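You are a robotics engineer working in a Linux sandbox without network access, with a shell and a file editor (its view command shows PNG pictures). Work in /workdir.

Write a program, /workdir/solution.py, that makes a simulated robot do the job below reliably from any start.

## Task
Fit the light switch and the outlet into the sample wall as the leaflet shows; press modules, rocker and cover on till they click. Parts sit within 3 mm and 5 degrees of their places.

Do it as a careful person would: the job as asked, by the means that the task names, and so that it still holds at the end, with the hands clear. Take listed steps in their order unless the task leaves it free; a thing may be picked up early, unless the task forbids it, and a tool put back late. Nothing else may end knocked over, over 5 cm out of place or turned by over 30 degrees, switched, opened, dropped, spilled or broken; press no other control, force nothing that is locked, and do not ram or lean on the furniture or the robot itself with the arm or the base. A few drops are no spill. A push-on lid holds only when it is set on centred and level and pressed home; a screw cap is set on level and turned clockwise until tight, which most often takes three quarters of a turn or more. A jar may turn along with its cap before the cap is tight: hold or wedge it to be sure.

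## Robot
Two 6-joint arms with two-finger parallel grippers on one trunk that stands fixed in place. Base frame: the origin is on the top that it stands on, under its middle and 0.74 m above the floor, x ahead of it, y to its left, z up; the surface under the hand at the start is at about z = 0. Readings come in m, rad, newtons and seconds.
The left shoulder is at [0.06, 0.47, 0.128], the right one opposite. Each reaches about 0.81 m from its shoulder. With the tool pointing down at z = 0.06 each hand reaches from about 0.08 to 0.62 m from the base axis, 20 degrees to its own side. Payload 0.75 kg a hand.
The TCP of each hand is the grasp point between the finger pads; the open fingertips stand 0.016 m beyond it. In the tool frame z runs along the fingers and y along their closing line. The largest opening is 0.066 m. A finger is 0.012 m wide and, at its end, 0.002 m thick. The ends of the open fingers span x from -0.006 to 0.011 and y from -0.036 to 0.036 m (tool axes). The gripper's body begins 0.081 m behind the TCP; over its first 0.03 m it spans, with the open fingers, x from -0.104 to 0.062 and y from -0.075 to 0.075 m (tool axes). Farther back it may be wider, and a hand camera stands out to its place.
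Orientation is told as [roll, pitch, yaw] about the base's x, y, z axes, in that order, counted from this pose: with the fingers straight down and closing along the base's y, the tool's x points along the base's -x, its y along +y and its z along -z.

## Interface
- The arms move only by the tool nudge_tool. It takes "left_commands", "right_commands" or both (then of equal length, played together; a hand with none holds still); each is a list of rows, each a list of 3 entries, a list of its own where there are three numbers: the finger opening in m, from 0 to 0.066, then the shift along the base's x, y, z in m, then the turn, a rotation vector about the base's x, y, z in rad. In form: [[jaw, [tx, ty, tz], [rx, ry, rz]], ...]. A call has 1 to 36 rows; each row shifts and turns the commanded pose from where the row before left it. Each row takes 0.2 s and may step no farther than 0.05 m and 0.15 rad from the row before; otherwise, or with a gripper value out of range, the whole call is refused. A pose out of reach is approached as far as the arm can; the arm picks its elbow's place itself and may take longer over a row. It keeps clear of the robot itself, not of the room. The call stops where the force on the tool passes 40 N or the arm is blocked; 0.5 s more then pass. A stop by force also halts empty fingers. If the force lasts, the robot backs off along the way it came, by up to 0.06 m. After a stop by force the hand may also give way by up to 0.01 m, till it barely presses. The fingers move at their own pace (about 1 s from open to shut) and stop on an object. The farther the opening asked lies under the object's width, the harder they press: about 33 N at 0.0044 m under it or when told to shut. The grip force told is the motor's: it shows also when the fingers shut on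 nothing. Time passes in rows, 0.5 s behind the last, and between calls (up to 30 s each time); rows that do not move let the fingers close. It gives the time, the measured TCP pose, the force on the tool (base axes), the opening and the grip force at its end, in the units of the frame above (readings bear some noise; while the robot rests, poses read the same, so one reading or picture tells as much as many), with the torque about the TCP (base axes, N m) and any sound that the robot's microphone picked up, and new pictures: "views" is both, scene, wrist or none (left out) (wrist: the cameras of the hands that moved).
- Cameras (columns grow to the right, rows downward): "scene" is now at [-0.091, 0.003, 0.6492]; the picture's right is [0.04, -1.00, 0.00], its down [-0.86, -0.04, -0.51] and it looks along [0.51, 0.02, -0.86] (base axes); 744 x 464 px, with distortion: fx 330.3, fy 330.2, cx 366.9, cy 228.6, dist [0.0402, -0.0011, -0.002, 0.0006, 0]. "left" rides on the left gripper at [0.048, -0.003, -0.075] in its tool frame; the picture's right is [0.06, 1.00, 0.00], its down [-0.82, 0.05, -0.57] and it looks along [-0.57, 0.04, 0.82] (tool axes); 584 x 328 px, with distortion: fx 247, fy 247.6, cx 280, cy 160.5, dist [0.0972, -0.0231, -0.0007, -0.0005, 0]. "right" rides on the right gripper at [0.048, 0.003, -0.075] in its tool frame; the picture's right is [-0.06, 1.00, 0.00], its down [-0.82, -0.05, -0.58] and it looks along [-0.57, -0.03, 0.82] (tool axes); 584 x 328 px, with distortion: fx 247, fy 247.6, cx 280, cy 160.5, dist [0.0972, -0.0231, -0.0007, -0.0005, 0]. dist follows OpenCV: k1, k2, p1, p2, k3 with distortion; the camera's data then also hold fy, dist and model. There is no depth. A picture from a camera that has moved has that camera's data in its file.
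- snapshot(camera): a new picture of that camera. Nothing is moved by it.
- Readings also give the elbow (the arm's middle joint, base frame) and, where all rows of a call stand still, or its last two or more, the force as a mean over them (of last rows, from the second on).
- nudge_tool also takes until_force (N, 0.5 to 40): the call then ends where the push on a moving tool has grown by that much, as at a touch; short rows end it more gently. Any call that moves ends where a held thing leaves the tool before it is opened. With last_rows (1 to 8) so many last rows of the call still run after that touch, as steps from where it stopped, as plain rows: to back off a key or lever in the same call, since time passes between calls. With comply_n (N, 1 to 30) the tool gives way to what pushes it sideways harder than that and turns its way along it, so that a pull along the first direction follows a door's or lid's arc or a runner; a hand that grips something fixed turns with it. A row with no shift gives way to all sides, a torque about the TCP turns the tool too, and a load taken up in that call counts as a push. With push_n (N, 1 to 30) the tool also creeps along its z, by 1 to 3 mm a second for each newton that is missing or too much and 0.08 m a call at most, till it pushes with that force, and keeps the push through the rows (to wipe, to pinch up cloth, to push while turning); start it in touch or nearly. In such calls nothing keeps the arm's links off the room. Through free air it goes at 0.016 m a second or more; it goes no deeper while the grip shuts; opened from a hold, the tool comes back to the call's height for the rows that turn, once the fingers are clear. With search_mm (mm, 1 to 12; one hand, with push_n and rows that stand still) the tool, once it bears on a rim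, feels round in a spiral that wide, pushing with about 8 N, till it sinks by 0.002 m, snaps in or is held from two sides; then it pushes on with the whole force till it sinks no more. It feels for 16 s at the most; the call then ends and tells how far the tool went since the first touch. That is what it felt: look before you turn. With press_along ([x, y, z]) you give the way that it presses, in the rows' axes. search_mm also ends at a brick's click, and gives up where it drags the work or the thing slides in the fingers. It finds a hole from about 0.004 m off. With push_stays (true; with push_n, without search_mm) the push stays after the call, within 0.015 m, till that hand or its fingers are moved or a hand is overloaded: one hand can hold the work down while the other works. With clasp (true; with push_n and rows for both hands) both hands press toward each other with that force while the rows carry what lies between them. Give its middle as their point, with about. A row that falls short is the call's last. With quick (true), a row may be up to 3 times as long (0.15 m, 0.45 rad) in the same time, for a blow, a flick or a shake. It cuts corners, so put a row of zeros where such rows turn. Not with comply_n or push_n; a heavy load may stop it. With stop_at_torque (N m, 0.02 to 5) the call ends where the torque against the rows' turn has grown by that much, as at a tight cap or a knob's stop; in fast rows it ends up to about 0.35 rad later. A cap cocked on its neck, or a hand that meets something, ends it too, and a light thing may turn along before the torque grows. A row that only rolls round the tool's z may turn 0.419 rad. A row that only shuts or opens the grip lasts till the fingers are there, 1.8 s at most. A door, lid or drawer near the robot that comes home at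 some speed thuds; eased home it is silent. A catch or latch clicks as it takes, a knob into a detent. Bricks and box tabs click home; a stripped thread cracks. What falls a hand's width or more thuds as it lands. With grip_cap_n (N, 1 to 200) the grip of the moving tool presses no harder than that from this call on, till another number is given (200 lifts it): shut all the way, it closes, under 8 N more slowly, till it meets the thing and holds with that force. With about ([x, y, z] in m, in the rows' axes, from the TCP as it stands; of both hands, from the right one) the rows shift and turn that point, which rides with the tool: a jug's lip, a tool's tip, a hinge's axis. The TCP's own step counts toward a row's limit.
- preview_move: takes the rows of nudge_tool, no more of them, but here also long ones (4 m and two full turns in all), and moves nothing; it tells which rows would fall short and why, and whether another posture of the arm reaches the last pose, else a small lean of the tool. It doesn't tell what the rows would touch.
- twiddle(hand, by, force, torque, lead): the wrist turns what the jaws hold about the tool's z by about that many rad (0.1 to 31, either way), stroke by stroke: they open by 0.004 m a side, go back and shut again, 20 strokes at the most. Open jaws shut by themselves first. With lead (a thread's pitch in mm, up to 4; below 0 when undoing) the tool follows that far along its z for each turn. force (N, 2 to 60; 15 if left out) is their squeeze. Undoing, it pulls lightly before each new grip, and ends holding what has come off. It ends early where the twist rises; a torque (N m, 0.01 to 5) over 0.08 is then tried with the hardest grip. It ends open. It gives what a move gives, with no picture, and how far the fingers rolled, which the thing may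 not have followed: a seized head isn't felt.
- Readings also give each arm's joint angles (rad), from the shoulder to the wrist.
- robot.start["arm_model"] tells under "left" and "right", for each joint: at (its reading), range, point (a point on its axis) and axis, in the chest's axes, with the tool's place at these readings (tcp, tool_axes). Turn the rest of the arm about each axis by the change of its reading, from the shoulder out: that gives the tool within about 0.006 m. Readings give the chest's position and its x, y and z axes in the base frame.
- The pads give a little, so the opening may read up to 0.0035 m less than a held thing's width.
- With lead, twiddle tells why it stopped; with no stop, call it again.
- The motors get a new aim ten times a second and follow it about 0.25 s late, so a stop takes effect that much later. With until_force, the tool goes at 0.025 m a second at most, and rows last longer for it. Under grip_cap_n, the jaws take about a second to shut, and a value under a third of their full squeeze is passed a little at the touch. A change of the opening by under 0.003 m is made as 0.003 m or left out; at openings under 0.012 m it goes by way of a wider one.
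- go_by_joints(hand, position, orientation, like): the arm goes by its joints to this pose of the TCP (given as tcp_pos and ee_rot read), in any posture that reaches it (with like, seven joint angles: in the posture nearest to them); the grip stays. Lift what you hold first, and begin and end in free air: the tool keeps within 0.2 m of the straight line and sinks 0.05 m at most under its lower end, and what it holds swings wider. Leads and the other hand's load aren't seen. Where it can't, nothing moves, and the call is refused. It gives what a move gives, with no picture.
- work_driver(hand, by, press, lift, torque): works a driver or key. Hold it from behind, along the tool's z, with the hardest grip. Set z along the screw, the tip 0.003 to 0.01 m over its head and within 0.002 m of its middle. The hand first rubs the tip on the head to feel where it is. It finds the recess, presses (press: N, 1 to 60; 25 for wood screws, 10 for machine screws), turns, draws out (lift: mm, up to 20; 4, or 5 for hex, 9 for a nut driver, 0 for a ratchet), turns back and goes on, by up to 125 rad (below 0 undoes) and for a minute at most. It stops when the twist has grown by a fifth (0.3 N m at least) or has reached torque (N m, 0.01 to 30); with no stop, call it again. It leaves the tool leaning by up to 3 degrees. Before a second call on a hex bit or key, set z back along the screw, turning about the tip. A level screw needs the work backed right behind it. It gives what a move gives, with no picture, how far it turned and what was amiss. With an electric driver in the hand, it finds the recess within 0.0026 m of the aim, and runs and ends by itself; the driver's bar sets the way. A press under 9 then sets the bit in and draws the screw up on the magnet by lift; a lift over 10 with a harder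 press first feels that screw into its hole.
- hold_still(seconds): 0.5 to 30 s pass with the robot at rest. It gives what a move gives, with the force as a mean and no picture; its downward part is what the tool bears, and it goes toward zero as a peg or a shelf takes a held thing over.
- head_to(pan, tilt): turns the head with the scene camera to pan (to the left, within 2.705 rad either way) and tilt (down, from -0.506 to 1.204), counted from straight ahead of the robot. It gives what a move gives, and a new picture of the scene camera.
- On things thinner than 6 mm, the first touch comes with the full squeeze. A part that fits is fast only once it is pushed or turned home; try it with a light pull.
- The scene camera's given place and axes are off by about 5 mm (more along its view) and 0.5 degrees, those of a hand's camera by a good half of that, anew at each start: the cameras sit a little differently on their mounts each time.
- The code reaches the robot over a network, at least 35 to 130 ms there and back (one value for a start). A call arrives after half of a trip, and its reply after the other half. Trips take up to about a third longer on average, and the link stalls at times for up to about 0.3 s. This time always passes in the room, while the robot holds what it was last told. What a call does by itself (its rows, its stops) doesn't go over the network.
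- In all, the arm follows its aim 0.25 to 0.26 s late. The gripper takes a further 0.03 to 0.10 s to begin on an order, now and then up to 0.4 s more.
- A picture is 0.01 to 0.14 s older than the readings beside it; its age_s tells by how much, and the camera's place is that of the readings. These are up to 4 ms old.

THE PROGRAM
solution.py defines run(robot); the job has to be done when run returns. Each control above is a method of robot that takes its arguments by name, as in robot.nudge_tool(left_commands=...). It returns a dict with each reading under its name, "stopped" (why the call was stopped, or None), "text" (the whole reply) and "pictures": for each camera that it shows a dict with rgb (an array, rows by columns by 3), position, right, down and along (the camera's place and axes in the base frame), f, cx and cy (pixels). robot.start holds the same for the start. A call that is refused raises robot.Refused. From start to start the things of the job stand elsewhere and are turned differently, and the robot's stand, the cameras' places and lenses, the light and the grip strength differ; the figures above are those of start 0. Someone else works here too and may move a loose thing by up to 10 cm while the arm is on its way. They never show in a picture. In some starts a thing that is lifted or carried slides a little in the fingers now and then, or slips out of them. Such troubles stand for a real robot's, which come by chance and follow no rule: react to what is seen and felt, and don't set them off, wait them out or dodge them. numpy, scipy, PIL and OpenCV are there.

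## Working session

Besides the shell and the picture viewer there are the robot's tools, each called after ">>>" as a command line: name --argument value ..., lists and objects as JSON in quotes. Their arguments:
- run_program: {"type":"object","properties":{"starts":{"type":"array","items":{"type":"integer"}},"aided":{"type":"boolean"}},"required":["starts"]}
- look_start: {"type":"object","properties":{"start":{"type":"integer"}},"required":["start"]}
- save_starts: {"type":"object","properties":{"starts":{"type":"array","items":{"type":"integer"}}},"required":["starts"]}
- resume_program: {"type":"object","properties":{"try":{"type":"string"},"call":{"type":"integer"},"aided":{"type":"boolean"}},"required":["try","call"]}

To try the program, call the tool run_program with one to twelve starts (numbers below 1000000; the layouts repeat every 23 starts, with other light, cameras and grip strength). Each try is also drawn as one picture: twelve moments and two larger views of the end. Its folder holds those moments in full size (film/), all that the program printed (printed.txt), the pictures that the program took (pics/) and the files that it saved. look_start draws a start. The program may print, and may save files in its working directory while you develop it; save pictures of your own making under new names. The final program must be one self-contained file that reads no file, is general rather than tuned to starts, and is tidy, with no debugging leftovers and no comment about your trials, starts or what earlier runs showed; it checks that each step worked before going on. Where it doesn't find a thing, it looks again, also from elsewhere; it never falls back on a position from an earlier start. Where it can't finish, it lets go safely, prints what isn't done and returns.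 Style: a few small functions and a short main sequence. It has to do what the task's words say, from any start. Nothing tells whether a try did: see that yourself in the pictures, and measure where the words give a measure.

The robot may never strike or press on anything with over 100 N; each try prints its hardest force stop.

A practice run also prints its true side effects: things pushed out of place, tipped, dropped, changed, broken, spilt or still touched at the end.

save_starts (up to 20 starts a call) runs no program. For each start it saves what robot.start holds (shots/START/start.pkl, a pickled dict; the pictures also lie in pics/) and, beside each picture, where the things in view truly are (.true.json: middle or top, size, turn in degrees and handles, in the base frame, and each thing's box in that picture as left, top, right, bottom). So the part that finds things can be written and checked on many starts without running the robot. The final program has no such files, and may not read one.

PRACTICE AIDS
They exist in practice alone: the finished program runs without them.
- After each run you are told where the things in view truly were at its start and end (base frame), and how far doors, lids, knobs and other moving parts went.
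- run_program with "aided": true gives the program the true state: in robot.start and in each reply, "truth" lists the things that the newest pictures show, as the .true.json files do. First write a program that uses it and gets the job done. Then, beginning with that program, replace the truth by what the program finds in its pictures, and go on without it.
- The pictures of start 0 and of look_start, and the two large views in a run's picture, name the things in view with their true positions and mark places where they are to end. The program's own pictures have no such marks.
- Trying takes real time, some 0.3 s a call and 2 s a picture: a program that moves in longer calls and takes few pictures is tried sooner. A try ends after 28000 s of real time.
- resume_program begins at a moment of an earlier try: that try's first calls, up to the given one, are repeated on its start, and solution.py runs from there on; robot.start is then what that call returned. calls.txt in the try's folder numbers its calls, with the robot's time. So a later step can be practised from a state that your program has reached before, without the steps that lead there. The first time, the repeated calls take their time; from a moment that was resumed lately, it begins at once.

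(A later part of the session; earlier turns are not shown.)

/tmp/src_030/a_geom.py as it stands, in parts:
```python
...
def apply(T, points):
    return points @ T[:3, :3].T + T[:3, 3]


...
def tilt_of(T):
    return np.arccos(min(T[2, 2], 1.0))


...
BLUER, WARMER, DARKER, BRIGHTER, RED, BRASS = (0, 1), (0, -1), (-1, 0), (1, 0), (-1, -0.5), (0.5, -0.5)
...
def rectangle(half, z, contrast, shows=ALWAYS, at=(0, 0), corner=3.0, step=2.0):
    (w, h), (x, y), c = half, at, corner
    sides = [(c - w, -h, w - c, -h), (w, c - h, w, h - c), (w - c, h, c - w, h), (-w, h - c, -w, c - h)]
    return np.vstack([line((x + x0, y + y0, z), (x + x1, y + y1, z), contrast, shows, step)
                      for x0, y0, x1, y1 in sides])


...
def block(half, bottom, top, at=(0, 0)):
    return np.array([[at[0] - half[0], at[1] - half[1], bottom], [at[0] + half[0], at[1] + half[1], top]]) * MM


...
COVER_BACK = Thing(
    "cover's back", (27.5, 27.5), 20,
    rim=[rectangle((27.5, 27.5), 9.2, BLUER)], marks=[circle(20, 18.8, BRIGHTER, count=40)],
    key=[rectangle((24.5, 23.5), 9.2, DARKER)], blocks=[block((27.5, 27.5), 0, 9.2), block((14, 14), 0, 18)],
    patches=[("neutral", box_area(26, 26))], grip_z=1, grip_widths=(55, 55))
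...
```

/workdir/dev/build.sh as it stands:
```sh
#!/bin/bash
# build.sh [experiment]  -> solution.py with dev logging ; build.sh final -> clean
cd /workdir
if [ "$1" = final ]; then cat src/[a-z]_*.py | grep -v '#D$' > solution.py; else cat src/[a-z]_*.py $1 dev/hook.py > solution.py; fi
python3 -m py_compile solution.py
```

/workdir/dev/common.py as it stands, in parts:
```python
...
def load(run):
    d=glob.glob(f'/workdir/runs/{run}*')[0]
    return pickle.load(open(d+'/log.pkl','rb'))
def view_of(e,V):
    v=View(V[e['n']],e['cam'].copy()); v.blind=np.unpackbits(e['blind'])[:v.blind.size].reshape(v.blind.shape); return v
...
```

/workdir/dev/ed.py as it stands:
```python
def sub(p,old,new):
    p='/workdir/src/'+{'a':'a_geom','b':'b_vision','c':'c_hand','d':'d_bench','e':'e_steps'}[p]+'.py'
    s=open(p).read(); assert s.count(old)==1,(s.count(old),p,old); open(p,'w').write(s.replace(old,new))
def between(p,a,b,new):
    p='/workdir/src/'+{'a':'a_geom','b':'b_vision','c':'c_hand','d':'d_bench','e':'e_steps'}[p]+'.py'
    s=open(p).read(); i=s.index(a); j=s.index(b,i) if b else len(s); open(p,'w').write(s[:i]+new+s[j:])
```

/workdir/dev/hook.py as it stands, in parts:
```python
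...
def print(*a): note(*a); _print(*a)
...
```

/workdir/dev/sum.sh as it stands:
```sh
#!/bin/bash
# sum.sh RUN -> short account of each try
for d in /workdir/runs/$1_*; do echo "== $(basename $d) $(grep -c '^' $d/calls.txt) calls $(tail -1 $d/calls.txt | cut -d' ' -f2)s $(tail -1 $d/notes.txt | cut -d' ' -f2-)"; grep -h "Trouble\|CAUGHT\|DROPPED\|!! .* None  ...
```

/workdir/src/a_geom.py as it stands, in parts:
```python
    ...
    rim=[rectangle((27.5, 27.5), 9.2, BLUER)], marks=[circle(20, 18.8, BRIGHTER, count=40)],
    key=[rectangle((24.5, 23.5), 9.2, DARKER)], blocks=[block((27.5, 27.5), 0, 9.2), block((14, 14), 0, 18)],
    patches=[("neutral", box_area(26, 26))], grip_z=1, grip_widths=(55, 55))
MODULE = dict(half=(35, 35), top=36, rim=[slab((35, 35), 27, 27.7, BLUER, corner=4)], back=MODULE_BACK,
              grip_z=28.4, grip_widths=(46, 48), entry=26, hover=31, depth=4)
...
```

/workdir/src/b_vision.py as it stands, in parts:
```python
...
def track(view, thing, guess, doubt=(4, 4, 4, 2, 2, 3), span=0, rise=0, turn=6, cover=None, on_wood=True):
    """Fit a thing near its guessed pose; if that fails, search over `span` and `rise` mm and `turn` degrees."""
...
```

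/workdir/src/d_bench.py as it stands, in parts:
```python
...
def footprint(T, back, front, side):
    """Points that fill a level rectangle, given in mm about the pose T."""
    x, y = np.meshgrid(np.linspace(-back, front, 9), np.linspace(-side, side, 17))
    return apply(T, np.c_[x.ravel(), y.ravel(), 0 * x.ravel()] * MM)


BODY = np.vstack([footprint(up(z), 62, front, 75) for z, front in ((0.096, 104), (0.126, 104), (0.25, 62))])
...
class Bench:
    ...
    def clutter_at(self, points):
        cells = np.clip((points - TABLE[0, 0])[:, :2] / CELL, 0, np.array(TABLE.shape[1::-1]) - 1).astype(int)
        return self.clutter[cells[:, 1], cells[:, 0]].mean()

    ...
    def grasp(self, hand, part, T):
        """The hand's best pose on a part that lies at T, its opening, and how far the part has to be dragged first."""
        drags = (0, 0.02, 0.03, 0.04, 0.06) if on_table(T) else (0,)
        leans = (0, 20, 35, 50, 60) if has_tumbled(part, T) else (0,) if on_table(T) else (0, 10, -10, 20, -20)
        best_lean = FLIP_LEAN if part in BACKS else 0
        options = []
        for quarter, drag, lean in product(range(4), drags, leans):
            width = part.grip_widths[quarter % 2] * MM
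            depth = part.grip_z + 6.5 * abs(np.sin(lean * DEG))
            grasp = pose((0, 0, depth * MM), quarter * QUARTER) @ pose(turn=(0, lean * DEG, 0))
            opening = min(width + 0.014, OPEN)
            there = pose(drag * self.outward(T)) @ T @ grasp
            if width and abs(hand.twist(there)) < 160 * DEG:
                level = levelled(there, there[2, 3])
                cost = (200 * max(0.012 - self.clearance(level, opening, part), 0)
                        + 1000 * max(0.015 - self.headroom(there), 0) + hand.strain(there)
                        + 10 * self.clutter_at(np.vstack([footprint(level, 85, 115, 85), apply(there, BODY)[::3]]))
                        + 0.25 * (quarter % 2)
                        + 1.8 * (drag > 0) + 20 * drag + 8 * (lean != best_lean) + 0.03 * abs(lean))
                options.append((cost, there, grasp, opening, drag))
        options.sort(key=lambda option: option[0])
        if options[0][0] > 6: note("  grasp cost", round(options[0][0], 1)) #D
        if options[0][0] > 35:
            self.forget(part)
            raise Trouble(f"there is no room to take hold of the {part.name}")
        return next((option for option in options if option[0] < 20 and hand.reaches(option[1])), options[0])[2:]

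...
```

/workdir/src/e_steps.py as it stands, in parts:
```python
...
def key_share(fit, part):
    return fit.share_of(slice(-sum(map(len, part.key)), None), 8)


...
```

View /workdir/dev/a.png

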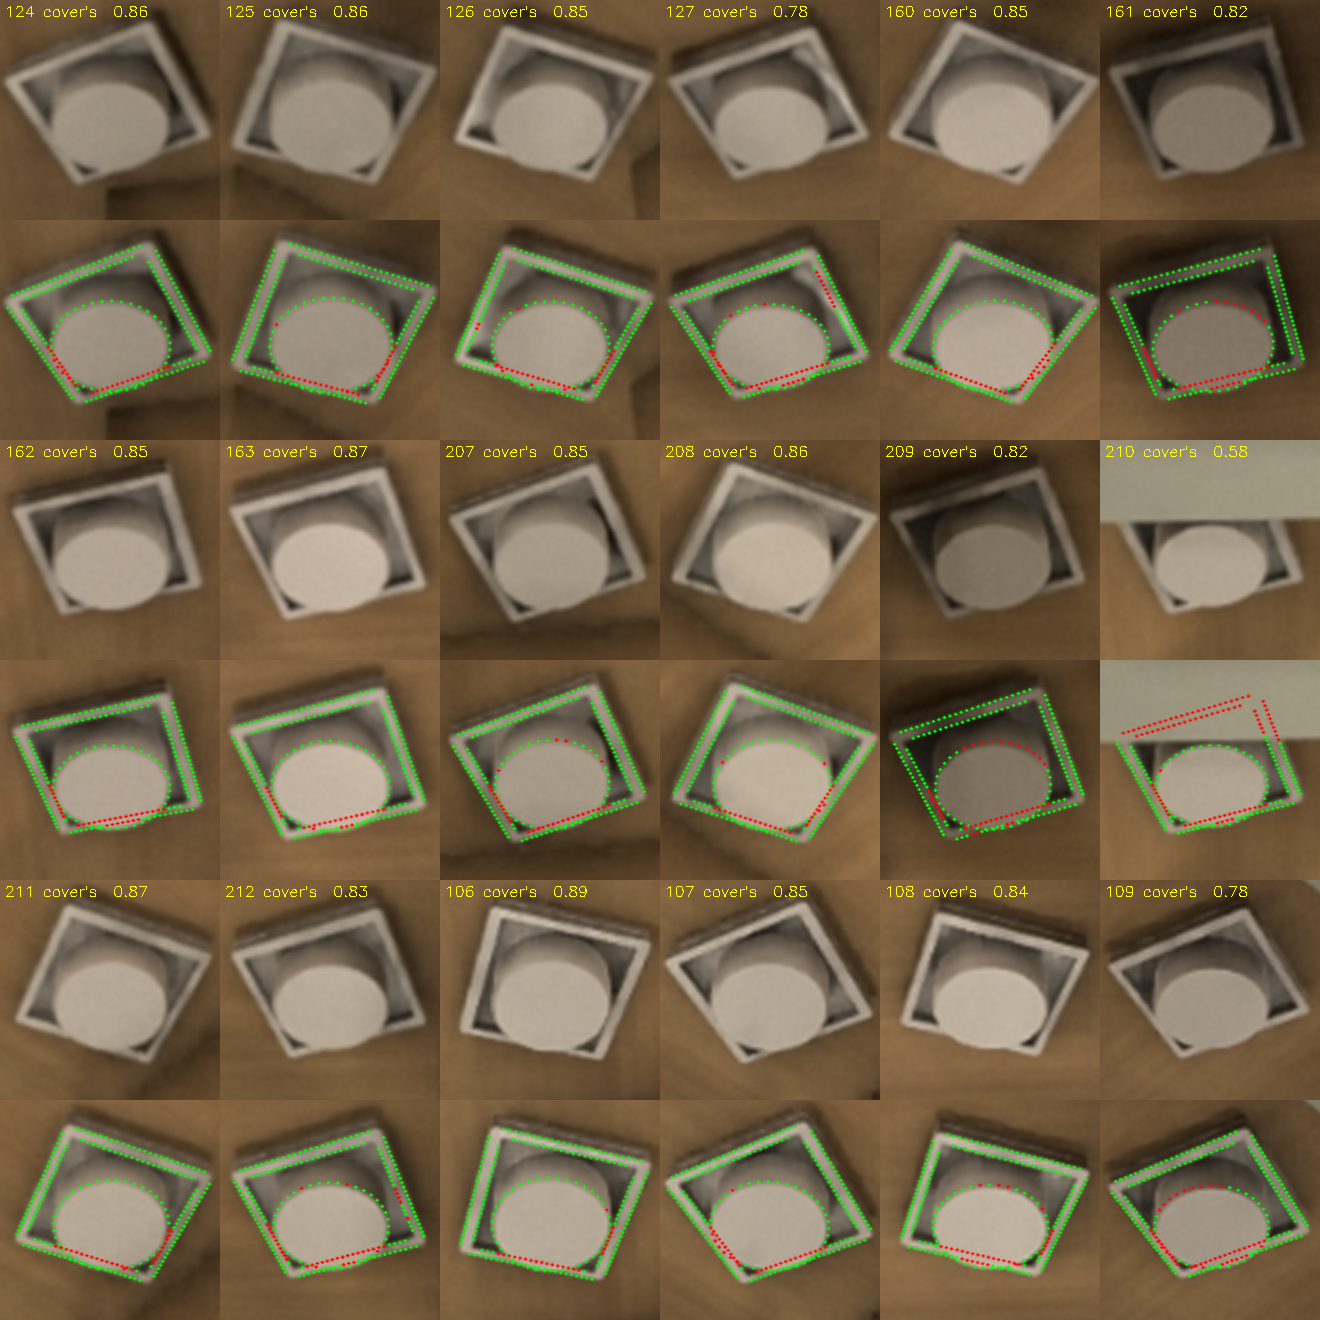

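```bash
cd /workdir/dev && python3 - <<'EOF'
from ed import *
sub('a','''    key=[rectangle((24.5, 23.5), 9.2, DARKER)], blocks=[block((27.5, 27.5), 0, 9.2), block((14, 14), 0, 18)],
''','''    key=[rectangle((24.5, 23.5), 9.2, DARKER)],
    blocks=[block((27.5, 27.5), 0, 9.2), *[block(half, 0, 18.8) for half in ((20, 9), (16, 16), (9, 20))]],
''')
sub('d','''                        + 10 * self.clutter_at(np.vstack([footprint(level, 85, 115, 85), apply(there, BODY)[::3]]))
                        + 0.25 * (quarter % 2)
''','''                        + 10 * self.clutter_at(footprint(level, 85, 115, 85)) + 0.25 * (quarter % 2)
                        + 150 * tilt_of(there) * self.clutter_at(apply(there, BODY))
''')
EOF
python3 - <<'EOF'
from common import *
for run,ns in (('033_start9',range(124,128)),('033_start11',range(160,164)),('033_start12',range(207,213)),('033_start21',range(106,113))):
    L,V=load(run)
    for n in ns:
        es=[e for e in L if e['n']==n and e['thing']=="cover's back"]
        if not es: continue
        e=max(es,key=lambda e:e['found'].sum()/max(e['seen'].sum(),60)); v=view_of(e,V)
        f=track(v,COVER_BACK,e['pose'],(5,5,6,7,7,6),on_wood=False); print(n,round(f.share,2),round(key_share(f,COVER_BACK),2),end='; ')
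EOF
cd ..; F='settle\|lower\|  wall \|spot \|  held\|width\|way out\|  off \|press \|wiggle\|calibrate\|  see \|hunt \[\]\|  tour'; for s in 9 11 12; do echo; echo == $s; grep -v "$F" runs/033_start$s/notes.txt | sed  '/DROP cover/,$d' | grep -v "fetch\|FITTED\|check\|snap" | cut -c1-130; done
```

```text
124 0.9 0.88; 125 0.89 0.78; 126 0.92 0.82; 127 0.84 0.68; 160 0.93 0.84; 161 0.91 0.86; 162 0.94 0.83; 163 0.95 0.88; 207 0.88 0.74; 208 0.93 0.86; 209 0.89 0.85; 210 0.62 0.42; 211 0.9 0.77; 212 0.91 0.76; 106 0.92 0.81; 107 0.92 0.86; 108 0.9 0.87; 109 0.83 0.82; 110 0.89 0.95; 111 0.9 0.96; 112 0.81 0.74; 
== 9
[5]    TRUTH switch module ([0.221, 0.261, 0.018], 60.0, 0)
[9] DROP switch module 16
[9]    TRUTH switch module ([0.227, 0.242, 0.018], -143.0, 0)
[20]    TRUTH switch module ([0.2, -0.014, 0.044], -89.0, 0)
[20] RESULT switch module True ([0.2, -0.014, 0.044], -89.0, 0) 154.8
[20]    TRUTH outlet module ([0.066, -0.263, 0.018], -5.0, 0)
[24]   !! right None stopped in row 3 (right hand): the held thing left the tool; the commanded pose is now the measured one 179.9
[24] Trouble: stopped in row 3 (right hand): the held thing left the tool; the commanded pose is now the measured one
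[24] DROPPED outlet module [  70.86 -273.54   85.4 ]
[24]    TRUTH outlet module ([0.081, -0.264, 0.018], -11.0, 0)
[33]   !! right None stopped in row 4 (right hand): the held thing left the tool; the commanded pose is now the measured one 254.6
[33] Trouble: stopped in row 4 (right hand): the held thing left the tool; the commanded pose is now the measured one
[33] DROPPED outlet module [  85.14 -273.3    84.67]
[33]    TRUTH outlet module ([0.086, -0.265, 0.018], -23.0, 0)
[42] DROP outlet module 16
[42]    TRUTH outlet module ([0.134, -0.223, 0.018], -105.0, 0)
[53]    TRUTH outlet module ([0.2, -0.085, 0.044], -90.0, 0)
[53] RESULT outlet module True ([0.2, -0.085, 0.044], -90.0, 0) 379.1
[53]    TRUTH frame ([0.079, 0.207, 0.005], 60.0, 0)
[57] DROP frame 0
[57]    TRUTH frame ([0.15, 0.131, 0.033], 90.0, 22)
[63] Trouble: the frame is not where it was seen
[68]   stranger 0.79 [190.  142.5   0. ]
[69]   hunt [(1.66, 'frame', array([150.55, 131.93,  28.05]), 21)]
[70]   hunt [(1.94, 'frame', array([151.62, 125.02,  30.77]), 23)]
[76]    TRUTH frame ([0.2, -0.05, 0.059], 90.0, 0)
[77] RESULT frame True ([0.2, -0.05, 0.059], 90.0, 0) 610.5
[77]    TRUTH rocker ([0.305, -0.031, 0.005], 125.0, 0)
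[78]    TRUTH rocker ([0.324, -0.026, 0.005], 125.0, 0)
[78]   dragged 0.03 [-19.44  -4.07  -0.31  -0.11  -0.66  -0.8 ] [-8.8, -8.1, 8.5]
[82] DROP rocker 3
[82]    TRUTH rocker ([0.34, -0.051, 0.005], 13.0, 180)
[88] Trouble: the rocker is not where it was seen
[93]   stranger 0.95 [340. -60.   0.]
[94]   hunt [(1.72, "rocker's back", array([320.97, -38.11,  27.45]), 10)]
[95]   hunt [(1.73, "rocker's back", array([339.16, -54.64,   2.96]), 1)]
[96]   hunt [(1.73, "rocker's back", array([339.16, -54.64,   2.96]), 1)]
[96]   grasp cost 10.6
[97]   grasp cost 8.9
[97]   grasp cost 8.9
[97]   grasp cost 8.9
[99]    TRUTH rocker ([0.332, -0.046, 0.005], 14.0, 180)
[100]   tip 35 -78 [ 328.97 -446.37   52.69] -90 0.012000000000000004
[100]    TRUTH rocker ([0.319, -0.409, 0.005], 34.0, 0)
[105]   stranger 0.97 [ 325.  -422.5    0. ]
[106]   hunt [(1.95, 'rocker', array([ 328.96, -382.43,    8.7 ]), 6)]
[112]    TRUTH rocker ([0.2, -0.014, 0.064], 90.0, 0)
[114] RESULT rocker True ([0.2, -0.014, 0.064], 90.0, 0) 885.0
[115]    TRUTH cover ([0.3, -0.256, 0.01], -106.0, 0)

== 11
[5]    TRUTH switch module ([0.282, 0.218, 0.018], -115.0, 0)
[9] DROP switch module 18
[9]    TRUTH switch module ([0.287, 0.202, 0.018], 112.0, 180)
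[14]   stranger 0.84 [285.  202.5   0. ]
[17]   hunt [(1.54, "module's back", array([266.98, 214.57,  13.79]), 5)]
[18]   hunt [(1.54, "module's back", array([266.98, 214.57,  13.79]), 5)]
[19]   hunt [(1.54, "module's back", array([266.98, 214.57,  13.79]), 5)]
[21] Trouble: the module's back is not where it was seen
[26]   stranger 0.98 [302.5 217.5   0. ]
[29]   hunt [(1.46, "module's back", array([271.16, 209.78,  10.18]), 11)]
[30]   hunt [(1.46, "module's back", array([271.16, 209.78,  10.18]), 11)]
[31]   hunt [(1.52, "module's back", array([288.22, 213.57,  -1.98]), 3)]
[32]   grasp cost 6.1
[32]   grasp cost 6.1
[32]    TRUTH switch module ([0.286, 0.257, 0.018], 112.0, 180)
[32]   dragged 0.06 [  0.82 -55.25  -1.94  -0.59  -0.1    0.76] [4.5, -6.1, 5.5]
[33]    TRUTH switch module ([0.285, 0.273, 0.018], 112.0, 179)
[33]   dragged 0.02 [ -0.16 -14.25  -3.62   0.51   0.52   0.44] [3.1, -6.1, 6.3]
[37]   tip 35 -78 [320.7  400.32  52.69] 90 0.012000000000000004
[37]    TRUTH switch module ([0.335, 0.389, 0.03], 69.0, 69)
[42]   stranger 0.96 [367.5 435.    0. ]
[43]   hunt [(1.64, 'switch module', array([350.02, 367.63,  34.82]), 68)]
[44]   hunt [(1.64, 'switch module', array([350.02, 367.63,  34.82]), 68)]
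[45]   hunt [(1.64, 'switch module', array([350.02, 367.63,  34.82]), 68)]
[46]   hunt [(1.64, 'switch module', array([350.02, 367.63,  34.82]), 68)]
[47]   hunt [(1.81, 'switch module', array([347.24, 373.96,  15.54]), 70)]
[47]   grasp cost 10.3
[48]   grasp cost 10.3
[48]   grasp cost 10.3
[48]   grasp cost 10.3
[51]   tip 61 35 [349.68 392.55  59.25] -90 0.07823446004943614
[51]    TRUTH switch module ([0.338, 0.345, 0.018], 130.0, 0)
[63]   !! left None stopped in row 1 (left hand): the held thing left the tool; the commanded pose is now the measured one 580.6
[63] Trouble: stopped in row 1 (left hand): the held thing left the tool; the commanded pose is now the measured one
[63] DROPPED switch module [197.05  -0.23  45.86]
[63]    TRUTH switch module ([0.2, -0.014, 0.045], 90.0, 0)
[64]   hunt [(1.74, 'switch module', array([197.67,  -2.67,  27.76]), 1)]
[65]   hunt [(1.74, 'switch module', array([197.67,  -2.67,  27.76]), 1)]
[66]   hunt [(1.76, 'switch module', array([197.85,  -2.33,  28.12]), 1)]
[68] RESULT switch module True ([0.2, -0.014, 0.045], 90.0, 0) 647.8
[68]    TRUTH outlet module ([0.313, -0.296, 0.018], 165.0, 0)
[72] DROP outlet module 9
[72]    TRUTH outlet module ([0.243, -0.249, 0.018], 48.0, 0)
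[79]    TRUTH outlet module ([0.211, -0.302, 0.018], 44.0, 0)
[79] Trouble: the outlet module is not where it was seen
[84]   stranger 0.92 [ 230.  -317.5    0. ]
[85]   hunt [(1.91, 'outlet module', array([ 202.07, -289.4 ,    3.11]), 1)]
[89]   !! right None stopped in row 4 (right hand): the held thing left the tool; the commanded pose is now the measured one 822.0
[89] Trouble: stopped in row 4 (right hand): the held thing left the tool; the commanded pose is now the measured one
[89] DROPPED outlet module [ 204.4  -288.12   86.73]
[89]    TRUTH outlet module ([0.209, -0.311, 0.018], 22.0, 0)
[94]   stranger 0.92 [ 202.5 -305.     0. ]
[95]   hunt [(1.85, 'outlet module', array([ 201.26, -296.83,    2.55]), 2)]
[101]    TRUTH outlet module ([0.2, -0.085, 0.044], 89.0, 0)
[101] RESULT outlet module True ([0.2, -0.085, 0.044], 89.0, 0) 872.7
[101]    TRUTH frame ([0.127, 0.25, 0.005], 90.0, 0)
[105] DROP frame 31
[105]    TRUTH frame ([0.147, 0.129, 0.034], 92.0, 22)
[111] Trouble: the frame is not where it was seen
[116]   stranger 0.79 [182.5 155.    0. ]
[117]   hunt [(1.94, 'frame', array([142.56, 132.65,  28.87]), 24)]
[123]    TRUTH frame ([0.2, -0.05, 0.059], 90.0, 0)
[124] RESULT frame True ([0.2, -0.05, 0.059], 90.0, 0) 1105.4
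[124]    TRUTH rocker ([0.107, -0.313, 0.005], -91.0, 0)
[128] DROP rocker 3
[128]    TRUTH rocker ([0.056, -0.272, 0.005], 121.0, 0)
[132]   hunt [(1.29, 'rocker', array([198.33, -25.06,  36.97]), 14)]
[137]   !! right None stopped in row 4 (right hand): the held thing left the tool; the commanded pose is now the measured one 1199
[137] Trouble: stopped in row 4 (right hand): the held thing left the tool; the commanded pose is now the measured one
[137] DROPPED rocker [  58.72 -258.97   83.64]
[137]    TRUTH rocker ([0.063, -0.267, 0.005], 125.0, 0)
[148]    TRUTH rocker ([0.2, -0.014, 0.064], 90.0, 0)
[150] RESULT rocker True ([0.2, -0.014, 0.064], 90.0, 0) 1250.8
[151]    TRUTH cover ([0.173, -0.232, 0.01], 112.0, 0)

== 12
[5]    TRUTH switch module ([0.326, 0.247, 0.018], 98.0, 0)
[9] DROP switch module 4
[9]    TRUTH switch module ([0.243, 0.272, 0.02], -83.0, 173)
[14]   stranger 0.81 [252.5 250.    0. ]
[15]   hunt [(1.72, "module's back", array([239.97, 262.73,   2.09]), 1)]
[16]   hunt [(1.72, "module's back", array([239.97, 262.73,   2.09]), 1)]
[17]   hunt [(1.72, "module's back", array([239.97, 262.73,   2.09]), 1)]
[18]   hunt [(1.72, "module's back", array([239.97, 262.73,   2.09]), 1)]
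[19]   hunt [(1.72, "module's back", array([239.97, 262.73,   2.09]), 1)]
[20]   hunt [(1.72, "module's back", array([239.97, 262.73,   2.09]), 1)]
[21]   hunt [(1.72, "module's back", array([239.97, 262.73,   2.09]), 1)]
[22]    TRUTH switch module ([0.243, 0.27, 0.018], -83.0, 180)
[22]    TRUTH switch module ([0.246, 0.301, 0.018], -83.0, 180)
[22]   dragged 0.04 [ -1.63 -32.7    2.1   -1.21   0.06  -0.29] [2.1, -7.0, 10.3]
[22]    TRUTH switch module ([0.245, 0.306, 0.018], -83.0, 180)
[26]   tip 35 -78 [281.17 315.23  52.69] -90 0.012000000000000004
[26]    TRUTH switch module ([0.275, 0.314, 0.03], 52.0, 69)
[32] Trouble: the switch module is not where it was seen
[37]   stranger 0.97 [280.  307.5   0. ]
[39]   hunt [(1.92, 'switch module', array([280.73, 322.14,  24.25]), 68)]
[39]   grasp cost 10.2
[40]   grasp cost 10.3
[40]   grasp cost 10.3
[40]   grasp cost 10.3
[42]    TRUTH switch module ([0.277, 0.316, 0.03], 53.0, 65)
[42]    TRUTH switch module ([0.275, 0.314, 0.03], 53.0, 69)
[43]   tip 50 35 [304.7  355.99  53.91] 90 0.07289318854013319
[43]    TRUTH switch module ([0.306, 0.389, 0.018], 49.0, 0)
[48]   stranger 0.99 [317.5 380.    0. ]
[49]   hunt [(1.98, 'switch module', array([301.28, 377.08,  -0.22]), 1)]
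[55]    TRUTH switch module ([0.25, 0.036, 0.044], -90.0, 0)
[55] RESULT switch module True ([0.25, 0.036, 0.044], -90.0, 0) 492.2
[55]    TRUTH outlet module ([0.023, -0.143, 0.018], -108.0, 0)
[59] DROP outlet module 5
[59]    TRUTH outlet module ([0.108, -0.033, 0.02], -88.0, 178)
[65] Trouble: the outlet module is not where it was seen
[70]   stranger 0.93 [127.5 -57.5   0. ]
[72]   hunt [(1.67, "module's back", array([104.83, -34.62,   4.14]), 3)]
[73]   hunt [(1.67, "module's back", array([104.83, -34.62,   4.14]), 3)]
[74]   hunt [(1.78, "module's back", array([108.28, -38.43,   1.04]), 1)]
[74]   grasp cost 6.7
[75]   grasp cost 6.9
[75]   grasp cost 6.9
[75]   grasp cost 6.9
[78]   tip 0 0 [ 388.41 -381.9    29.23] 90 0.12523469020920525
[78]    TRUTH outlet module ([0.388, -0.373, 0.018], -77.0, 180)
[83]   stranger 1.0 [ 390.  -402.5    0. ]
[85]   hunt [(1.61, "module's back", array([ 381.5 , -395.46,   -1.04]), 4)]
[86]   hunt [(1.61, "module's back", array([ 396.1 , -378.79,   16.14]), 5)]
[87]   hunt [(1.72, "module's back", array([ 389.2 , -384.06,    5.13]), 2)]
[88]   hunt [(1.72, "module's back", array([ 389.2 , -384.06,    5.13]), 2)]
[89]   hunt [(1.72, "module's back", array([ 389.2 , -384.06,    5.13]), 2)]
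[90]   hunt [(1.72, "module's back", array([ 389.2 , -384.06,    5.13]), 2)]
[94]   tip 35 -78 [ 368.14 -326.21   52.69] 90 0.012000000000000004
[94]    TRUTH outlet module ([0.386, -0.3, 0.03], -65.0, 69)
[99]   stranger 0.88 [ 405. -305.    0.]
[106]   hunt [(1.85, 'outlet module', array([ 393.81, -321.49,   26.81]), 71)]
[106]   grasp cost 10.3
[107]   grasp cost 10.2
[107]   grasp cost 10.2
[107]   grasp cost 10.2
[110]   tip 60 35 [ 388.41 -381.9    56.81] 90 0.07579868730668964
[110]    TRUTH outlet module ([0.384, -0.356, 0.018], 72.0, 0)
[115]   stranger 0.99 [ 395. -365.    0.]
[116]   hunt [(2.0, 'outlet module', array([ 375.79, -380.55,   -4.24]), 3)]
[122]    TRUTH outlet module ([0.25, -0.035, 0.044], 89.0, 0)
[122] RESULT outlet module True ([0.25, -0.035, 0.044], 89.0, 0) 1053.6
[122]    TRUTH frame ([0.108, 0.263, 0.005], -95.0, 0)
[126] DROP frame 15
[126]    TRUTH frame ([0.173, 0.139, 0.036], -110.0, 54)
[132] Trouble: the frame is not where it was seen
[137]   stranger 0.72 [170. 150.   0.]
[138]   hunt [(1.75, 'frame', array([176.16, 131.83,  32.82]), 54)]
[139]   hunt [(1.78, 'frame', array([176.57, 133.27,  33.67]), 54)]
[139]   grasp cost 12.1
[140]   grasp cost 11.8
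[140]   grasp cost 11.8
[140]   grasp cost 11.8
[143]   tip 50 35 [129.88 209.3   31.69] -90 0.05067529410262166
[143]    TRUTH frame ([0.13, 0.216, 0.005], 103.0, 0)
[148]   stranger 0.84 [152.5 220.    0. ]
[149]   hunt [(1.98, 'frame', array([128.56, 211.39,   2.03]), 0)]
[155]    TRUTH frame ([0.25, 0.0, 0.059], 90.0, 0)
[156] RESULT frame True ([0.25, 0.0, 0.059], 90.0, 0) 1346.8
[156]    TRUTH rocker ([0.201, -0.383, 0.005], -66.0, 0)
[160] DROP rocker 18
[160]    TRUTH rocker ([0.191, -0.173, 0.016], 152.0, 157)
[166] Trouble: the rocker is not where it was seen
[171]   stranger 0.93 [ 195.  -177.5    0. ]
[178]   hunt [(1.58, "rocker's back", array([ 188.9 , -168.14,   11.91]), 22)]
[179]   hunt [(1.58, "rocker's back", array([ 188.9 , -168.14,   11.91]), 22)]
[179]   grasp cost 6.1
[183]   tip 35 -78 [ 394.83 -410.86   52.69] -90 0.012000000000000004
[183]    TRUTH rocker ([0.381, -0.386, 0.005], -83.0, 0)
[188]   stranger 0.98 [ 392.5 -412.5    0. ]
[189]   hunt [(1.94, 'rocker', array([ 370.65, -411.99,   -5.79]), 4)]
[195]    TRUTH rocker ([0.25, 0.036, 0.064], -90.0, 0)
[197] RESULT rocker True ([0.25, 0.036, 0.064], -90.0, 0) 1646.8
[198]    TRUTH cover ([0.244, -0.199, 0.01], 85.0, 0)
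```

```bash
cd /workdir; cp -r src /tmp/src_034; dev/build.sh
```

```text
(no output)
```

>>> run_program --starts '[23,24,25,26,27,28,29,30,31,32,35,43]'

```text
start 23: the program ran to its end; ended at 357 s after 277 calls; force stops 0; side effects: none; picture: runs/034_start23/film.png
truly, at the start (base frame, m): double frame middle [0.262, 0.357, 0.005], turned 56.0 degrees; switch module middle [0.146, -0.022, 0.018], turned 29.0 degrees; outlet module middle [0.285, -0.143, 0.018], turned -24.0 degrees; switch rocker middle [0.232, -0.34, 0.005], turned 104.0 degrees; outlet cover middle [0.117, -0.182, 0.01], turned 71.0 degrees; switch and outlet leaflet middle [0.566, 0.011, 0.133], turned -86.0 degrees; new cartridge middle [0.25, -0.54, 0.032], turned -90.0 degrees
truly, at the end (base frame, m): double frame middle [0.3, 0.05, 0.059], turned 90.0 degrees; outlet module middle [0.3, 0.014, 0.044], turned 90.0 degrees; switch rocker middle [0.3, 0.086, 0.062], turned 90.0 degrees; outlet cover middle [0.3, 0.015, 0.057], turned 90.0 degrees; new cartridge middle [0.25, -0.54, 0.032], turned -90.0 degrees
All parts are fitted and home.

start 24: the program ran to its end; ended at 342 s after 267 calls; force stops 0; side effects: none; picture: runs/034_start24/film.png
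truly, at the start (base frame, m): double frame middle [0.043, 0.188, 0.005], turned -143.0 degrees; switch module middle [0.337, 0.204, 0.018], turned -140.0 degrees; outlet module middle [0.3, -0.301, 0.018], turned 10.0 degrees; switch rocker middle [0.192, -0.261, 0.005], turned 109.0 degrees; outlet cover middle [0.407, -0.367, 0.01], turned -48.0 degrees; switch and outlet leaflet middle [0.565, -0.035, 0.133], turned -91.0 degrees
truly, at the end (base frame, m): double frame middle [0.3, -0.05, 0.059], turned -90.0 degrees; switch rocker middle [0.3, -0.014, 0.062], turned 90.0 degrees; outlet cover middle [0.3, -0.085, 0.057], turned 90.0 degrees; new cartridge middle [0.25, -0.64, 0.032], turned -90.0 degrees
All parts are fitted and home.

start 25: the program ran to its end; ended at 492 s after 303 calls; force stops 0; side effects: none; picture: runs/034_start25/film.png
truly, at the start (base frame, m): double frame middle [0.305, 0.329, 0.005], turned 8.0 degrees; switch module middle [0.194, 0.081, 0.018], turned -105.0 degrees; outlet module middle [0.428, -0.154, 0.018], turned -72.0 degrees; switch rocker middle [0.14, -0.288, 0.005], turned -109.0 degrees; outlet cover middle [0.02, -0.211, 0.01], turned -9.0 degrees; switch and outlet leaflet middle [0.526, 0.167, 0.133], turned -96.0 degrees; new cartridge middle [0.25, -0.54, 0.032], turned -90.0 degrees
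truly, at the end (base frame, m): double frame middle [0.3, 0.05, 0.059], turned 90.0 degrees; outlet module middle [0.3, 0.014, 0.044], turned 90.0 degrees; switch rocker middle [0.3, 0.086, 0.062], turned 90.0 degrees; outlet cover middle [0.3, 0.015, 0.057], turned -90.0 degrees; new cartridge middle [0.25, -0.54, 0.032], turned -90.0 degrees; switch and outlet leaflet middle [0.526, 0.167, 0.133], turned -96.0 degrees
Trouble: the rocker is not where it was seen
All parts are fitted and home.

start 26: the program ran to its end; ended at 383 s after 285 calls; force stops 0; side effects: none; picture: runs/034_start26/film.png
truly, at the start (base frame, m): double frame middle [0.176, 0.195, 0.005], turned -101.0 degrees; switch module middle [0.37, 0.192, 0.018], turned 101.0 degrees; outlet module middle [0.421, -0.283, 0.018], turned 162.0 degrees; switch rocker middle [0.126, -0.052, 0.005], turned 97.0 degrees; outlet cover middle [0.368, -0.384, 0.01], turned 56.0 degrees; switch and outlet leaflet middle [0.56, 0.031, 0.133], turned -94.0 degrees
truly, at the end (base frame, m): double frame middle [0.3, -0.05, 0.059], turned -90.0 degrees; switch rocker middle [0.3, -0.014, 0.062], turned 90.0 degrees; outlet cover middle [0.3, -0.085, 0.057], turned 89.0 degrees; new cartridge middle [0.25, -0.64, 0.032], turned -90.0 degrees
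Trouble: the frame is not where it was seen
All parts are fitted and home.

start 27: the program ran to its end; ended at 334 s after 241 calls; force stops 0; side effects: none; picture: runs/034_start27/film.png
truly, at the start (base frame, m): double frame middle [0.158, 0.16, 0.005], turned 109.0 degrees; switch module middle [0.338, 0.197, 0.018], turned 73.0 degrees; outlet module middle [0.273, -0.273, 0.018], turned -98.0 degrees; switch rocker middle [0.094, -0.193, 0.005], turned 151.0 degrees; outlet cover middle [0.277, -0.426, 0.01], turned 149.0 degrees; new cartridge middle [0.25, -0.64, 0.032], turned -90.0 degrees; switch and outlet leaflet middle [0.544, -0.102, 0.133], turned -97.0 degrees
truly, at the end (base frame, m): double frame middle [0.3, -0.05, 0.059], turned -90.0 degrees; switch rocker middle [0.3, -0.014, 0.062], turned 90.0 degrees; outlet cover middle [0.3, -0.085, 0.057], turned -90.0 degrees; new cartridge middle [0.25, -0.64, 0.032], turned -90.0 degrees; switch and outlet leaflet middle [0.544, -0.102, 0.133], turned -97.0 degrees
Trouble: the outlet module is not where it was seen
All parts are fitted and home.

start 28: the program ran to its end; ended at 486 s after 358 calls; force stops 0; side effects: none; picture: runs/034_start28/film.png
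truly, at the start (base frame, m): double frame middle [0.287, 0.42, 0.005], turned -1.0 degrees; switch module middle [0.167, 0.042, 0.018], turned 84.0 degrees; outlet module middle [0.39, -0.223, 0.018], turned -123.0 degrees; switch rocker middle [0.101, -0.135, 0.005], turned -98.0 degrees; outlet cover middle [0.266, -0.222, 0.01], turned 87.0 degrees; switch and outlet leaflet middle [0.532, 0.136, 0.133], turned -101.0 degrees; new cartridge middle [0.25, -0.49, 0.032], turned -90.0 degrees
truly, at the end (base frame, m): double frame middle [0.3, 0.1, 0.059], turned 90.0 degrees; switch rocker middle [0.3, 0.135, 0.062], turned -90.0 degrees; outlet cover middle [0.3, 0.065, 0.057], turned 90.0 degrees; new cartridge middle [0.25, -0.49, 0.032], turned -90.0 degrees; switch and outlet leaflet middle [0.532, 0.136, 0.133], turned -101.0 degrees; mixer tap leaflet middle [0.559, -0.7, 0.133], turned -90.0 degrees
Trouble: stopped in row 15 (left hand): the held thing left the tool; the commanded pose is now the measured one
All parts are fitted and home.

start 29: the program ran to its end; ended at 356 s after 274 calls; force stops 0; side effects: none; picture: runs/034_start29/film.png
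truly, at the start (base frame, m): double frame middle [0.147, 0.269, 0.005], turned 164.0 degrees; switch module middle [0.442, 0.31, 0.018], turned -149.0 degrees; outlet module middle [0.329, -0.164, 0.018], turned -70.0 degrees; switch rocker middle [0.165, -0.118, 0.005], turned -12.0 degrees; outlet cover middle [0.208, -0.252, 0.01], turned 143.0 degrees; switch and outlet leaflet middle [0.575, 0.004, 0.133], turned -92.0 degrees
truly, at the end (base frame, m): double frame middle [0.3, 0.05, 0.059], turned -90.0 degrees; outlet module middle [0.3, 0.015, 0.044], turned -90.0 degrees; switch rocker middle [0.3, 0.086, 0.062], turned -90.0 degrees; outlet cover middle [0.3, 0.015, 0.057], turned 89.0 degrees; new cartridge middle [0.25, -0.54, 0.032], turned -90.0 degrees
All parts are fitted and home.

start 30: the program ran to its end; ended at 616 s after 490 calls; force stops 0; side effects: none; picture: runs/034_start30/film.png
truly, at the start (base frame, m): double frame middle [0.356, 0.316, 0.005], turned 36.0 degrees; switch module middle [0.095, -0.075, 0.018], turned 10.0 degrees; outlet module middle [0.262, -0.223, 0.018], turned 84.0 degrees; switch rocker middle [0.351, 0.019, 0.005], turned 24.0 degrees; outlet cover middle [0.206, -0.355, 0.01], turned -56.0 degrees; switch and outlet leaflet middle [0.529, -0.058, 0.133], turned -92.0 degrees; new cartridge middle [0.2, -0.59, 0.032], turned -90.0 degrees
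truly, at the end (base frame, m): double frame middle [0.25, 0.0, 0.059], turned 90.0 degrees; outlet module middle [0.25, -0.036, 0.044], turned 90.0 degrees; switch rocker middle [0.25, 0.036, 0.062], turned 90.0 degrees; outlet cover middle [0.25, -0.035, 0.057], turned -90.0 degrees; new cartridge middle [0.2, -0.59, 0.032], turned -90.0 degrees; switch and outlet leaflet middle [0.529, -0.058, 0.133], turned -92.0 degrees
Trouble: the rocker does not go into its opening
Trouble: the rocker does not go into its opening
All parts are fitted and home.

start 31: the program ran to its end; ended at 534 s after 340 calls; force stops 0; side effects: none; picture: runs/034_start31/film.png
truly, at the start (base frame, m): double frame middle [0.216, 0.288, 0.005], turned 93.0 degrees; switch module middle [0.434, 0.293, 0.018], turned 51.0 degrees; outlet module middle [0.335, -0.198, 0.018], turned -173.0 degrees; switch rocker middle [0.099, -0.134, 0.005], turned 28.0 degrees; outlet cover middle [0.204, -0.326, 0.01], turned -110.0 degrees; switch and outlet leaflet middle [0.553, -0.02, 0.133], turned -82.0 degrees; new cartridge middle [0.25, -0.54, 0.032], turned -90.0 degrees
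truly, at the end (base frame, m): double frame middle [0.3, 0.05, 0.059], turned 90.0 degrees; outlet module middle [0.3, 0.014, 0.044], turned -91.0 degrees; switch rocker middle [0.3, 0.086, 0.062], turned 90.0 degrees; outlet cover middle [0.3, 0.015, 0.057], turned -90.0 degrees; new cartridge middle [0.25, -0.54, 0.032], turned -90.0 degrees
Trouble: stopped in row 1 (right hand): the held thing left the tool; the commanded pose is now the measured one
Trouble: the rocker is not where it was seen
Trouble: stopped in row 1 (left hand): the held thing left the tool; the commanded pose is now the measured one
All parts are fitted and home.

start 32: the program ran to its end; ended at 341 s after 255 calls; force stops 0; side effects: none; picture: runs/034_start32/film.png
truly, at the start (base frame, m): double frame middle [0.079, 0.207, 0.005], turned 60.0 degrees; switch module middle [0.221, 0.26, 0.018], turned 60.0 degrees; outlet module middle [0.066, -0.263, 0.018], turned -5.0 degrees; switch rocker middle [0.305, -0.031, 0.005], turned 125.0 degrees; outlet cover middle [0.3, -0.256, 0.01], turned -106.0 degrees; switch and outlet leaflet middle [0.47, -0.07, 0.133], turned -87.0 degrees
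truly, at the end (base frame, m): double frame middle [0.2, -0.05, 0.059], turned 90.0 degrees; switch module middle [0.2, -0.015, 0.044], turned 91.0 degrees; outlet module middle [0.2, -0.086, 0.044], turned -90.0 degrees; switch rocker middle [0.2, -0.014, 0.062], turned 91.0 degrees; outlet cover middle [0.2, -0.085, 0.057], turned -90.0 degrees; new cartridge middle [0.15, -0.64, 0.032], turned -90.0 degrees; switch and outlet leaflet middle [0.471, -0.07, 0.133], turned -87.0 degrees
All parts are fitted and home.

start 35: the program ran to its end; ended at 384 s after 277 calls; force stops 0; side effects: none; picture: runs/034_start35/film.png
truly, at the start (base frame, m): double frame middle [0.137, 0.255, 0.005], turned -115.0 degrees; switch module middle [0.326, 0.247, 0.018], turned 98.0 degrees; outlet module middle [0.023, -0.143, 0.018], turned -108.0 degrees; switch rocker middle [0.2, -0.384, 0.005], turned -66.0 degrees; outlet cover middle [0.238, -0.191, 0.01], turned 67.0 degrees; switch and outlet leaflet middle [0.519, 0.12, 0.133], turned -92.0 degrees
truly, at the end (base frame, m): double frame middle [0.25, 0.0, 0.059], turned -90.0 degrees; switch module middle [0.25, 0.035, 0.044], turned 90.0 degrees; outlet module middle [0.25, -0.036, 0.044], turned -90.0 degrees; switch rocker middle [0.25, 0.036, 0.062], turned -90.0 degrees; outlet cover middle [0.25, -0.035, 0.057], turned 90.0 degrees; new cartridge middle [0.2, -0.59, 0.032], turned -90.0 degrees; switch and outlet leaflet middle [0.519, 0.12, 0.133], turned -92.0 degrees
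Trouble: stopped in row 5 (left hand): the held thing left the tool; the commanded pose is now the measured one
Trouble: stopped in row 14 (right hand): the held thing left the tool; the commanded pose is now the measured one
All parts are fitted and home.

start 43: the program ran to its end; ended at 473 s after 369 calls; force stops 1, the hardest at 40 N; side effects: none; picture: runs/034_start43/film.png
truly, at the start (base frame, m): double frame middle [0.215, 0.191, 0.005], turned 38.0 degrees; switch module middle [0.374, 0.194, 0.018], turned 112.0 degrees; outlet module middle [0.105, -0.11, 0.018], turned 154.0 degrees; switch rocker middle [0.249, -0.252, 0.005], turned 125.0 degrees; outlet cover middle [0.176, -0.362, 0.01], turned 133.0 degrees; switch and outlet leaflet middle [0.55, -0.038, 0.133], turned -85.0 degrees
truly, at the end (base frame, m): double frame middle [0.3, -0.05, 0.059], turned 90.0 degrees; switch module middle [0.3, -0.015, 0.044], turned 90.0 degrees; switch rocker middle [0.3, -0.014, 0.062], turned 90.0 degrees; outlet cover middle [0.3, -0.085, 0.057], turned 90.0 degrees; new cartridge middle [0.25, -0.64, 0.032], turned -90.0 degrees
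Trouble: stopped in row 9 (left hand): the held thing left the tool; the commanded pose is now the measured one
All parts are fitted and home.
```

```bash
cd /workdir; dev/sum.sh 034; grep -B12 -A8 "force" runs/034_start43/notes.txt | cut -c1-200 | head -60
```

```text
== 034_start23 277 calls 356.9s real 308 cpu 11
[42] CAUGHT cover [-0.21 -0.17 -7.48  1.16  0.04  0.01]
== 034_start24 267 calls 341.7s real 291 cpu 11
== 034_start25 303 calls 492.1s real 427 cpu 53
[30] Trouble: the rocker is not where it was seen
== 034_start26 285 calls 382.6s real 326 cpu 13
[19] Trouble: the frame is not where it was seen
== 034_start27 241 calls 334.3s real 281 cpu 13
[14] Trouble: the outlet module is not where it was seen
== 034_start28 358 calls 486.2s real 431 cpu 22
[25]   !! left None stopped in row 15 (left hand): the held thing left the tool; the commanded pose is now the measured one 173.3
[26] Trouble: stopped in row 15 (left hand): the held thing left the tool; the commanded pose is now the measured one
[26] DROPPED frame [305.2  159.11  81.44]
[45] CAUGHT rocker [-0.56  0.99 -7.39 -3.57 -3.06 -0.05]
[58] CAUGHT cover [-0.15  0.64 -7.27 -1.46 -0.55  0.29]
== 034_start29 274 calls 355.5s real 301 cpu 10
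== 034_start30 490 calls 616.4s real 583 cpu 14
[31] CAUGHT rocker [-0.74  1.1  -8.84 -2.59 -3.71 -0.38]
[32] CAUGHT rocker [-0.13  0.63 -7.83 -2.45 -2.22 -0.05]
[33] CAUGHT rocker [-0.06  0.19 -8.45 -2.55 -3.14 -0.3 ]
[34] CAUGHT rocker [ 1.12  0.68 -7.9  -2.81 -3.63 -0.08]
[35] CAUGHT rocker [-0.39  0.55 -7.67 -2.51 -2.58 -0.01]
[35] Trouble: the rocker does not go into its opening
[41] CAUGHT rocker [  0.6    0.38 -10.56  -3.87  -3.82   0.02]
[42] CAUGHT rocker [-0.09  1.62 -8.14 -2.49 -2.81  0.26]
[43] CAUGHT rocker [-0.16  0.46 -9.28 -3.16 -3.3  -0.2 ]
[44] CAUGHT rocker [ 0.29  1.51 -7.61 -1.91 -3.3  -0.41]
[45] CAUGHT rocker [-0.54  1.29 -8.39 -2.29 -2.95 -0.03]
[45] Trouble: the rocker does not go into its opening
== 034_start31 340 calls 533.6s real 480 cpu 76
[16]   !! right thud stopped in row 1 (right hand): the held thing left the tool; the commanded pose is now the measured one 101.4
[17] Trouble: stopped in row 1 (right hand): the held thing left the tool; the commanded pose is now the measured one
[17] DROPPED outlet module [ 332.98 -197.48   85.07]
[41] Trouble: the rocker is not where it was seen
[52]   !! left None stopped in row 1 (left hand): the held thing left the tool; the commanded pose is now the measured one 383.4
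[52] Trouble: stopped in row 1 (left hand): the held thing left the tool; the commanded pose is now the measured one
[52] DROPPED rocker [295.72  89.25  72.51]
== 034_start32 255 calls 340.8s real 281 cpu 11
== 034_start35 277 calls 384.0s real 323 cpu 32
[21]   !! left None stopped in row 5 (left hand): the held thing left the tool; the commanded pose is now the measured one 159.0
[22] Trouble: stopped in row 5 (left hand): the held thing left the tool; the commanded pose is now the measured one
[22] DROPPED frame [181.81 154.27  84.63]
[38]   !! right None stopped in row 14 (right hand): the held thing left the tool; the commanded pose is now the measured one 258.
[39] Trouble: stopped in row 14 (right hand): the held thing left the tool; the commanded pose is now the measured one
[39] DROPPED rocker [245.71 -51.74  77.74]
== 034_start43 369 calls 472.8s real 409 cpu 26
[11]   !! left None stopped in row 7 (left hand): the force on the tool passed its limit at 40 N (the readings are from after the 
[23]   !! left None stopped in row 9 (left hand): the held thing left the tool; the commanded pose is now the measured one 196.5
[23] Trouble: stopped in row 9 (left hand): the held thing left the tool; the commanded pose is now the measured one
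[23] DROPPED frame [180.83  79.34  82.82]
[53] CAUGHT cover [ 2.05  0.26 -9.4   1.13 -1.03  0.1 ]
[11]     lower [ 0.23 -0.63 -2.35 -0.23  0.22  0.15] [6.5, -12.4, 4.1] 11
[11]     lower [ 0.33 -0.54 -2.24 -0.12  0.22  0.15] [6.3, -12.8, 6.4] 16
[11]     lower [ 0.23 -0.54 -2.24 -0.12  0.22  0.15] [3.7, -7.2, 6.1] 20
[11]     lower [ 0.27 -0.37 -2.23  0.11  0.05  0.03] [2.8, -4.0, 7.3] 25
[11]     lower [ 0.27 -0.22 -2.03  0.17  0.05  0.03] [5.5, -6.6, 10.8] 29
[11]     press 15 8.9 [-1.8, 4.8, 7.7] [306.88 -15.28  28.12] [-0.17  0.28 -0.  ] 0
[11]     press 15 17.0 [4.2, -6.1, 15.9] [306.88 -15.37  27.92] [-0.17  0.4  -0.  ] 0
[11]     press 20 18.6 [3.4, -4.0, 19.2] [306.79 -15.45  27.81] [-0.06  0.51  0.  ] 0
[11]     press 25 19.7 [-1.3, 5.2, 19.8] [306.7  -15.35  27.71] [0.05 0.51 0.  ] 0
[11]     press 25 26.9 [4.1, -6.4, 26.8] [306.74 -15.48  27.7 ] [-0.01  0.68  0.  ] 0
[11]     press 30 32.2 [8.8, -13.6, 31.8] [306.79 -15.57  27.7 ] [-0.07  0.8  -0.  ] 0
[11]     press 35 32.8 [4.9, -8.7, 32.3] [306.79 -15.66  27.7 ] [-0.07  0.91 -0.  ] 0
[11]   !! left None stopped in row 7 (left hand): the force on the tool passed its limit at 40 N (the readings are from after the stop); the commanded pose is now the measured one 87.9
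[12]   wall 0.96 257 [-0.01  0.11  0.55 -0.2  -0.    0.03] [0.14 0.1  0.14 0.16 0.08 0.07]
[12]   check switch module 0.86 [-0.51 -0.14  1.19 -0.52  0.36  0.19] [0.09 0.09 0.24 0.42 0.35 0.17]
[13]   wall 0.95 251 [-0.17 -0.03 -0.84  0.07  0.04  0.03] [0.13 0.09 0.12 0.14 0.07 0.06]
[13]     settle 6 [-0.16 -0.86 -1.27  0.09  0.4   0.  ]
[13]     lower [ 0.07 -1.12 -8.39 -0.14  0.28  0.01] [-5.8, 9.4, -0.9] 7
[13]     lower [ 0.3  -1.17 -6.2  -0.31  0.16  0.01] [-4.8, 11.3, -1.2] 7
[13]     lower [-0.17 -0.8  -3.91 -0.42  0.04  0.01] [-7.5, 13.7, -1.3] 4
[13]     lower [-0.96  1.11 -3.18 -0.02  0.4   0.  ] [-1.4, 4.6, 1.0] 10
```

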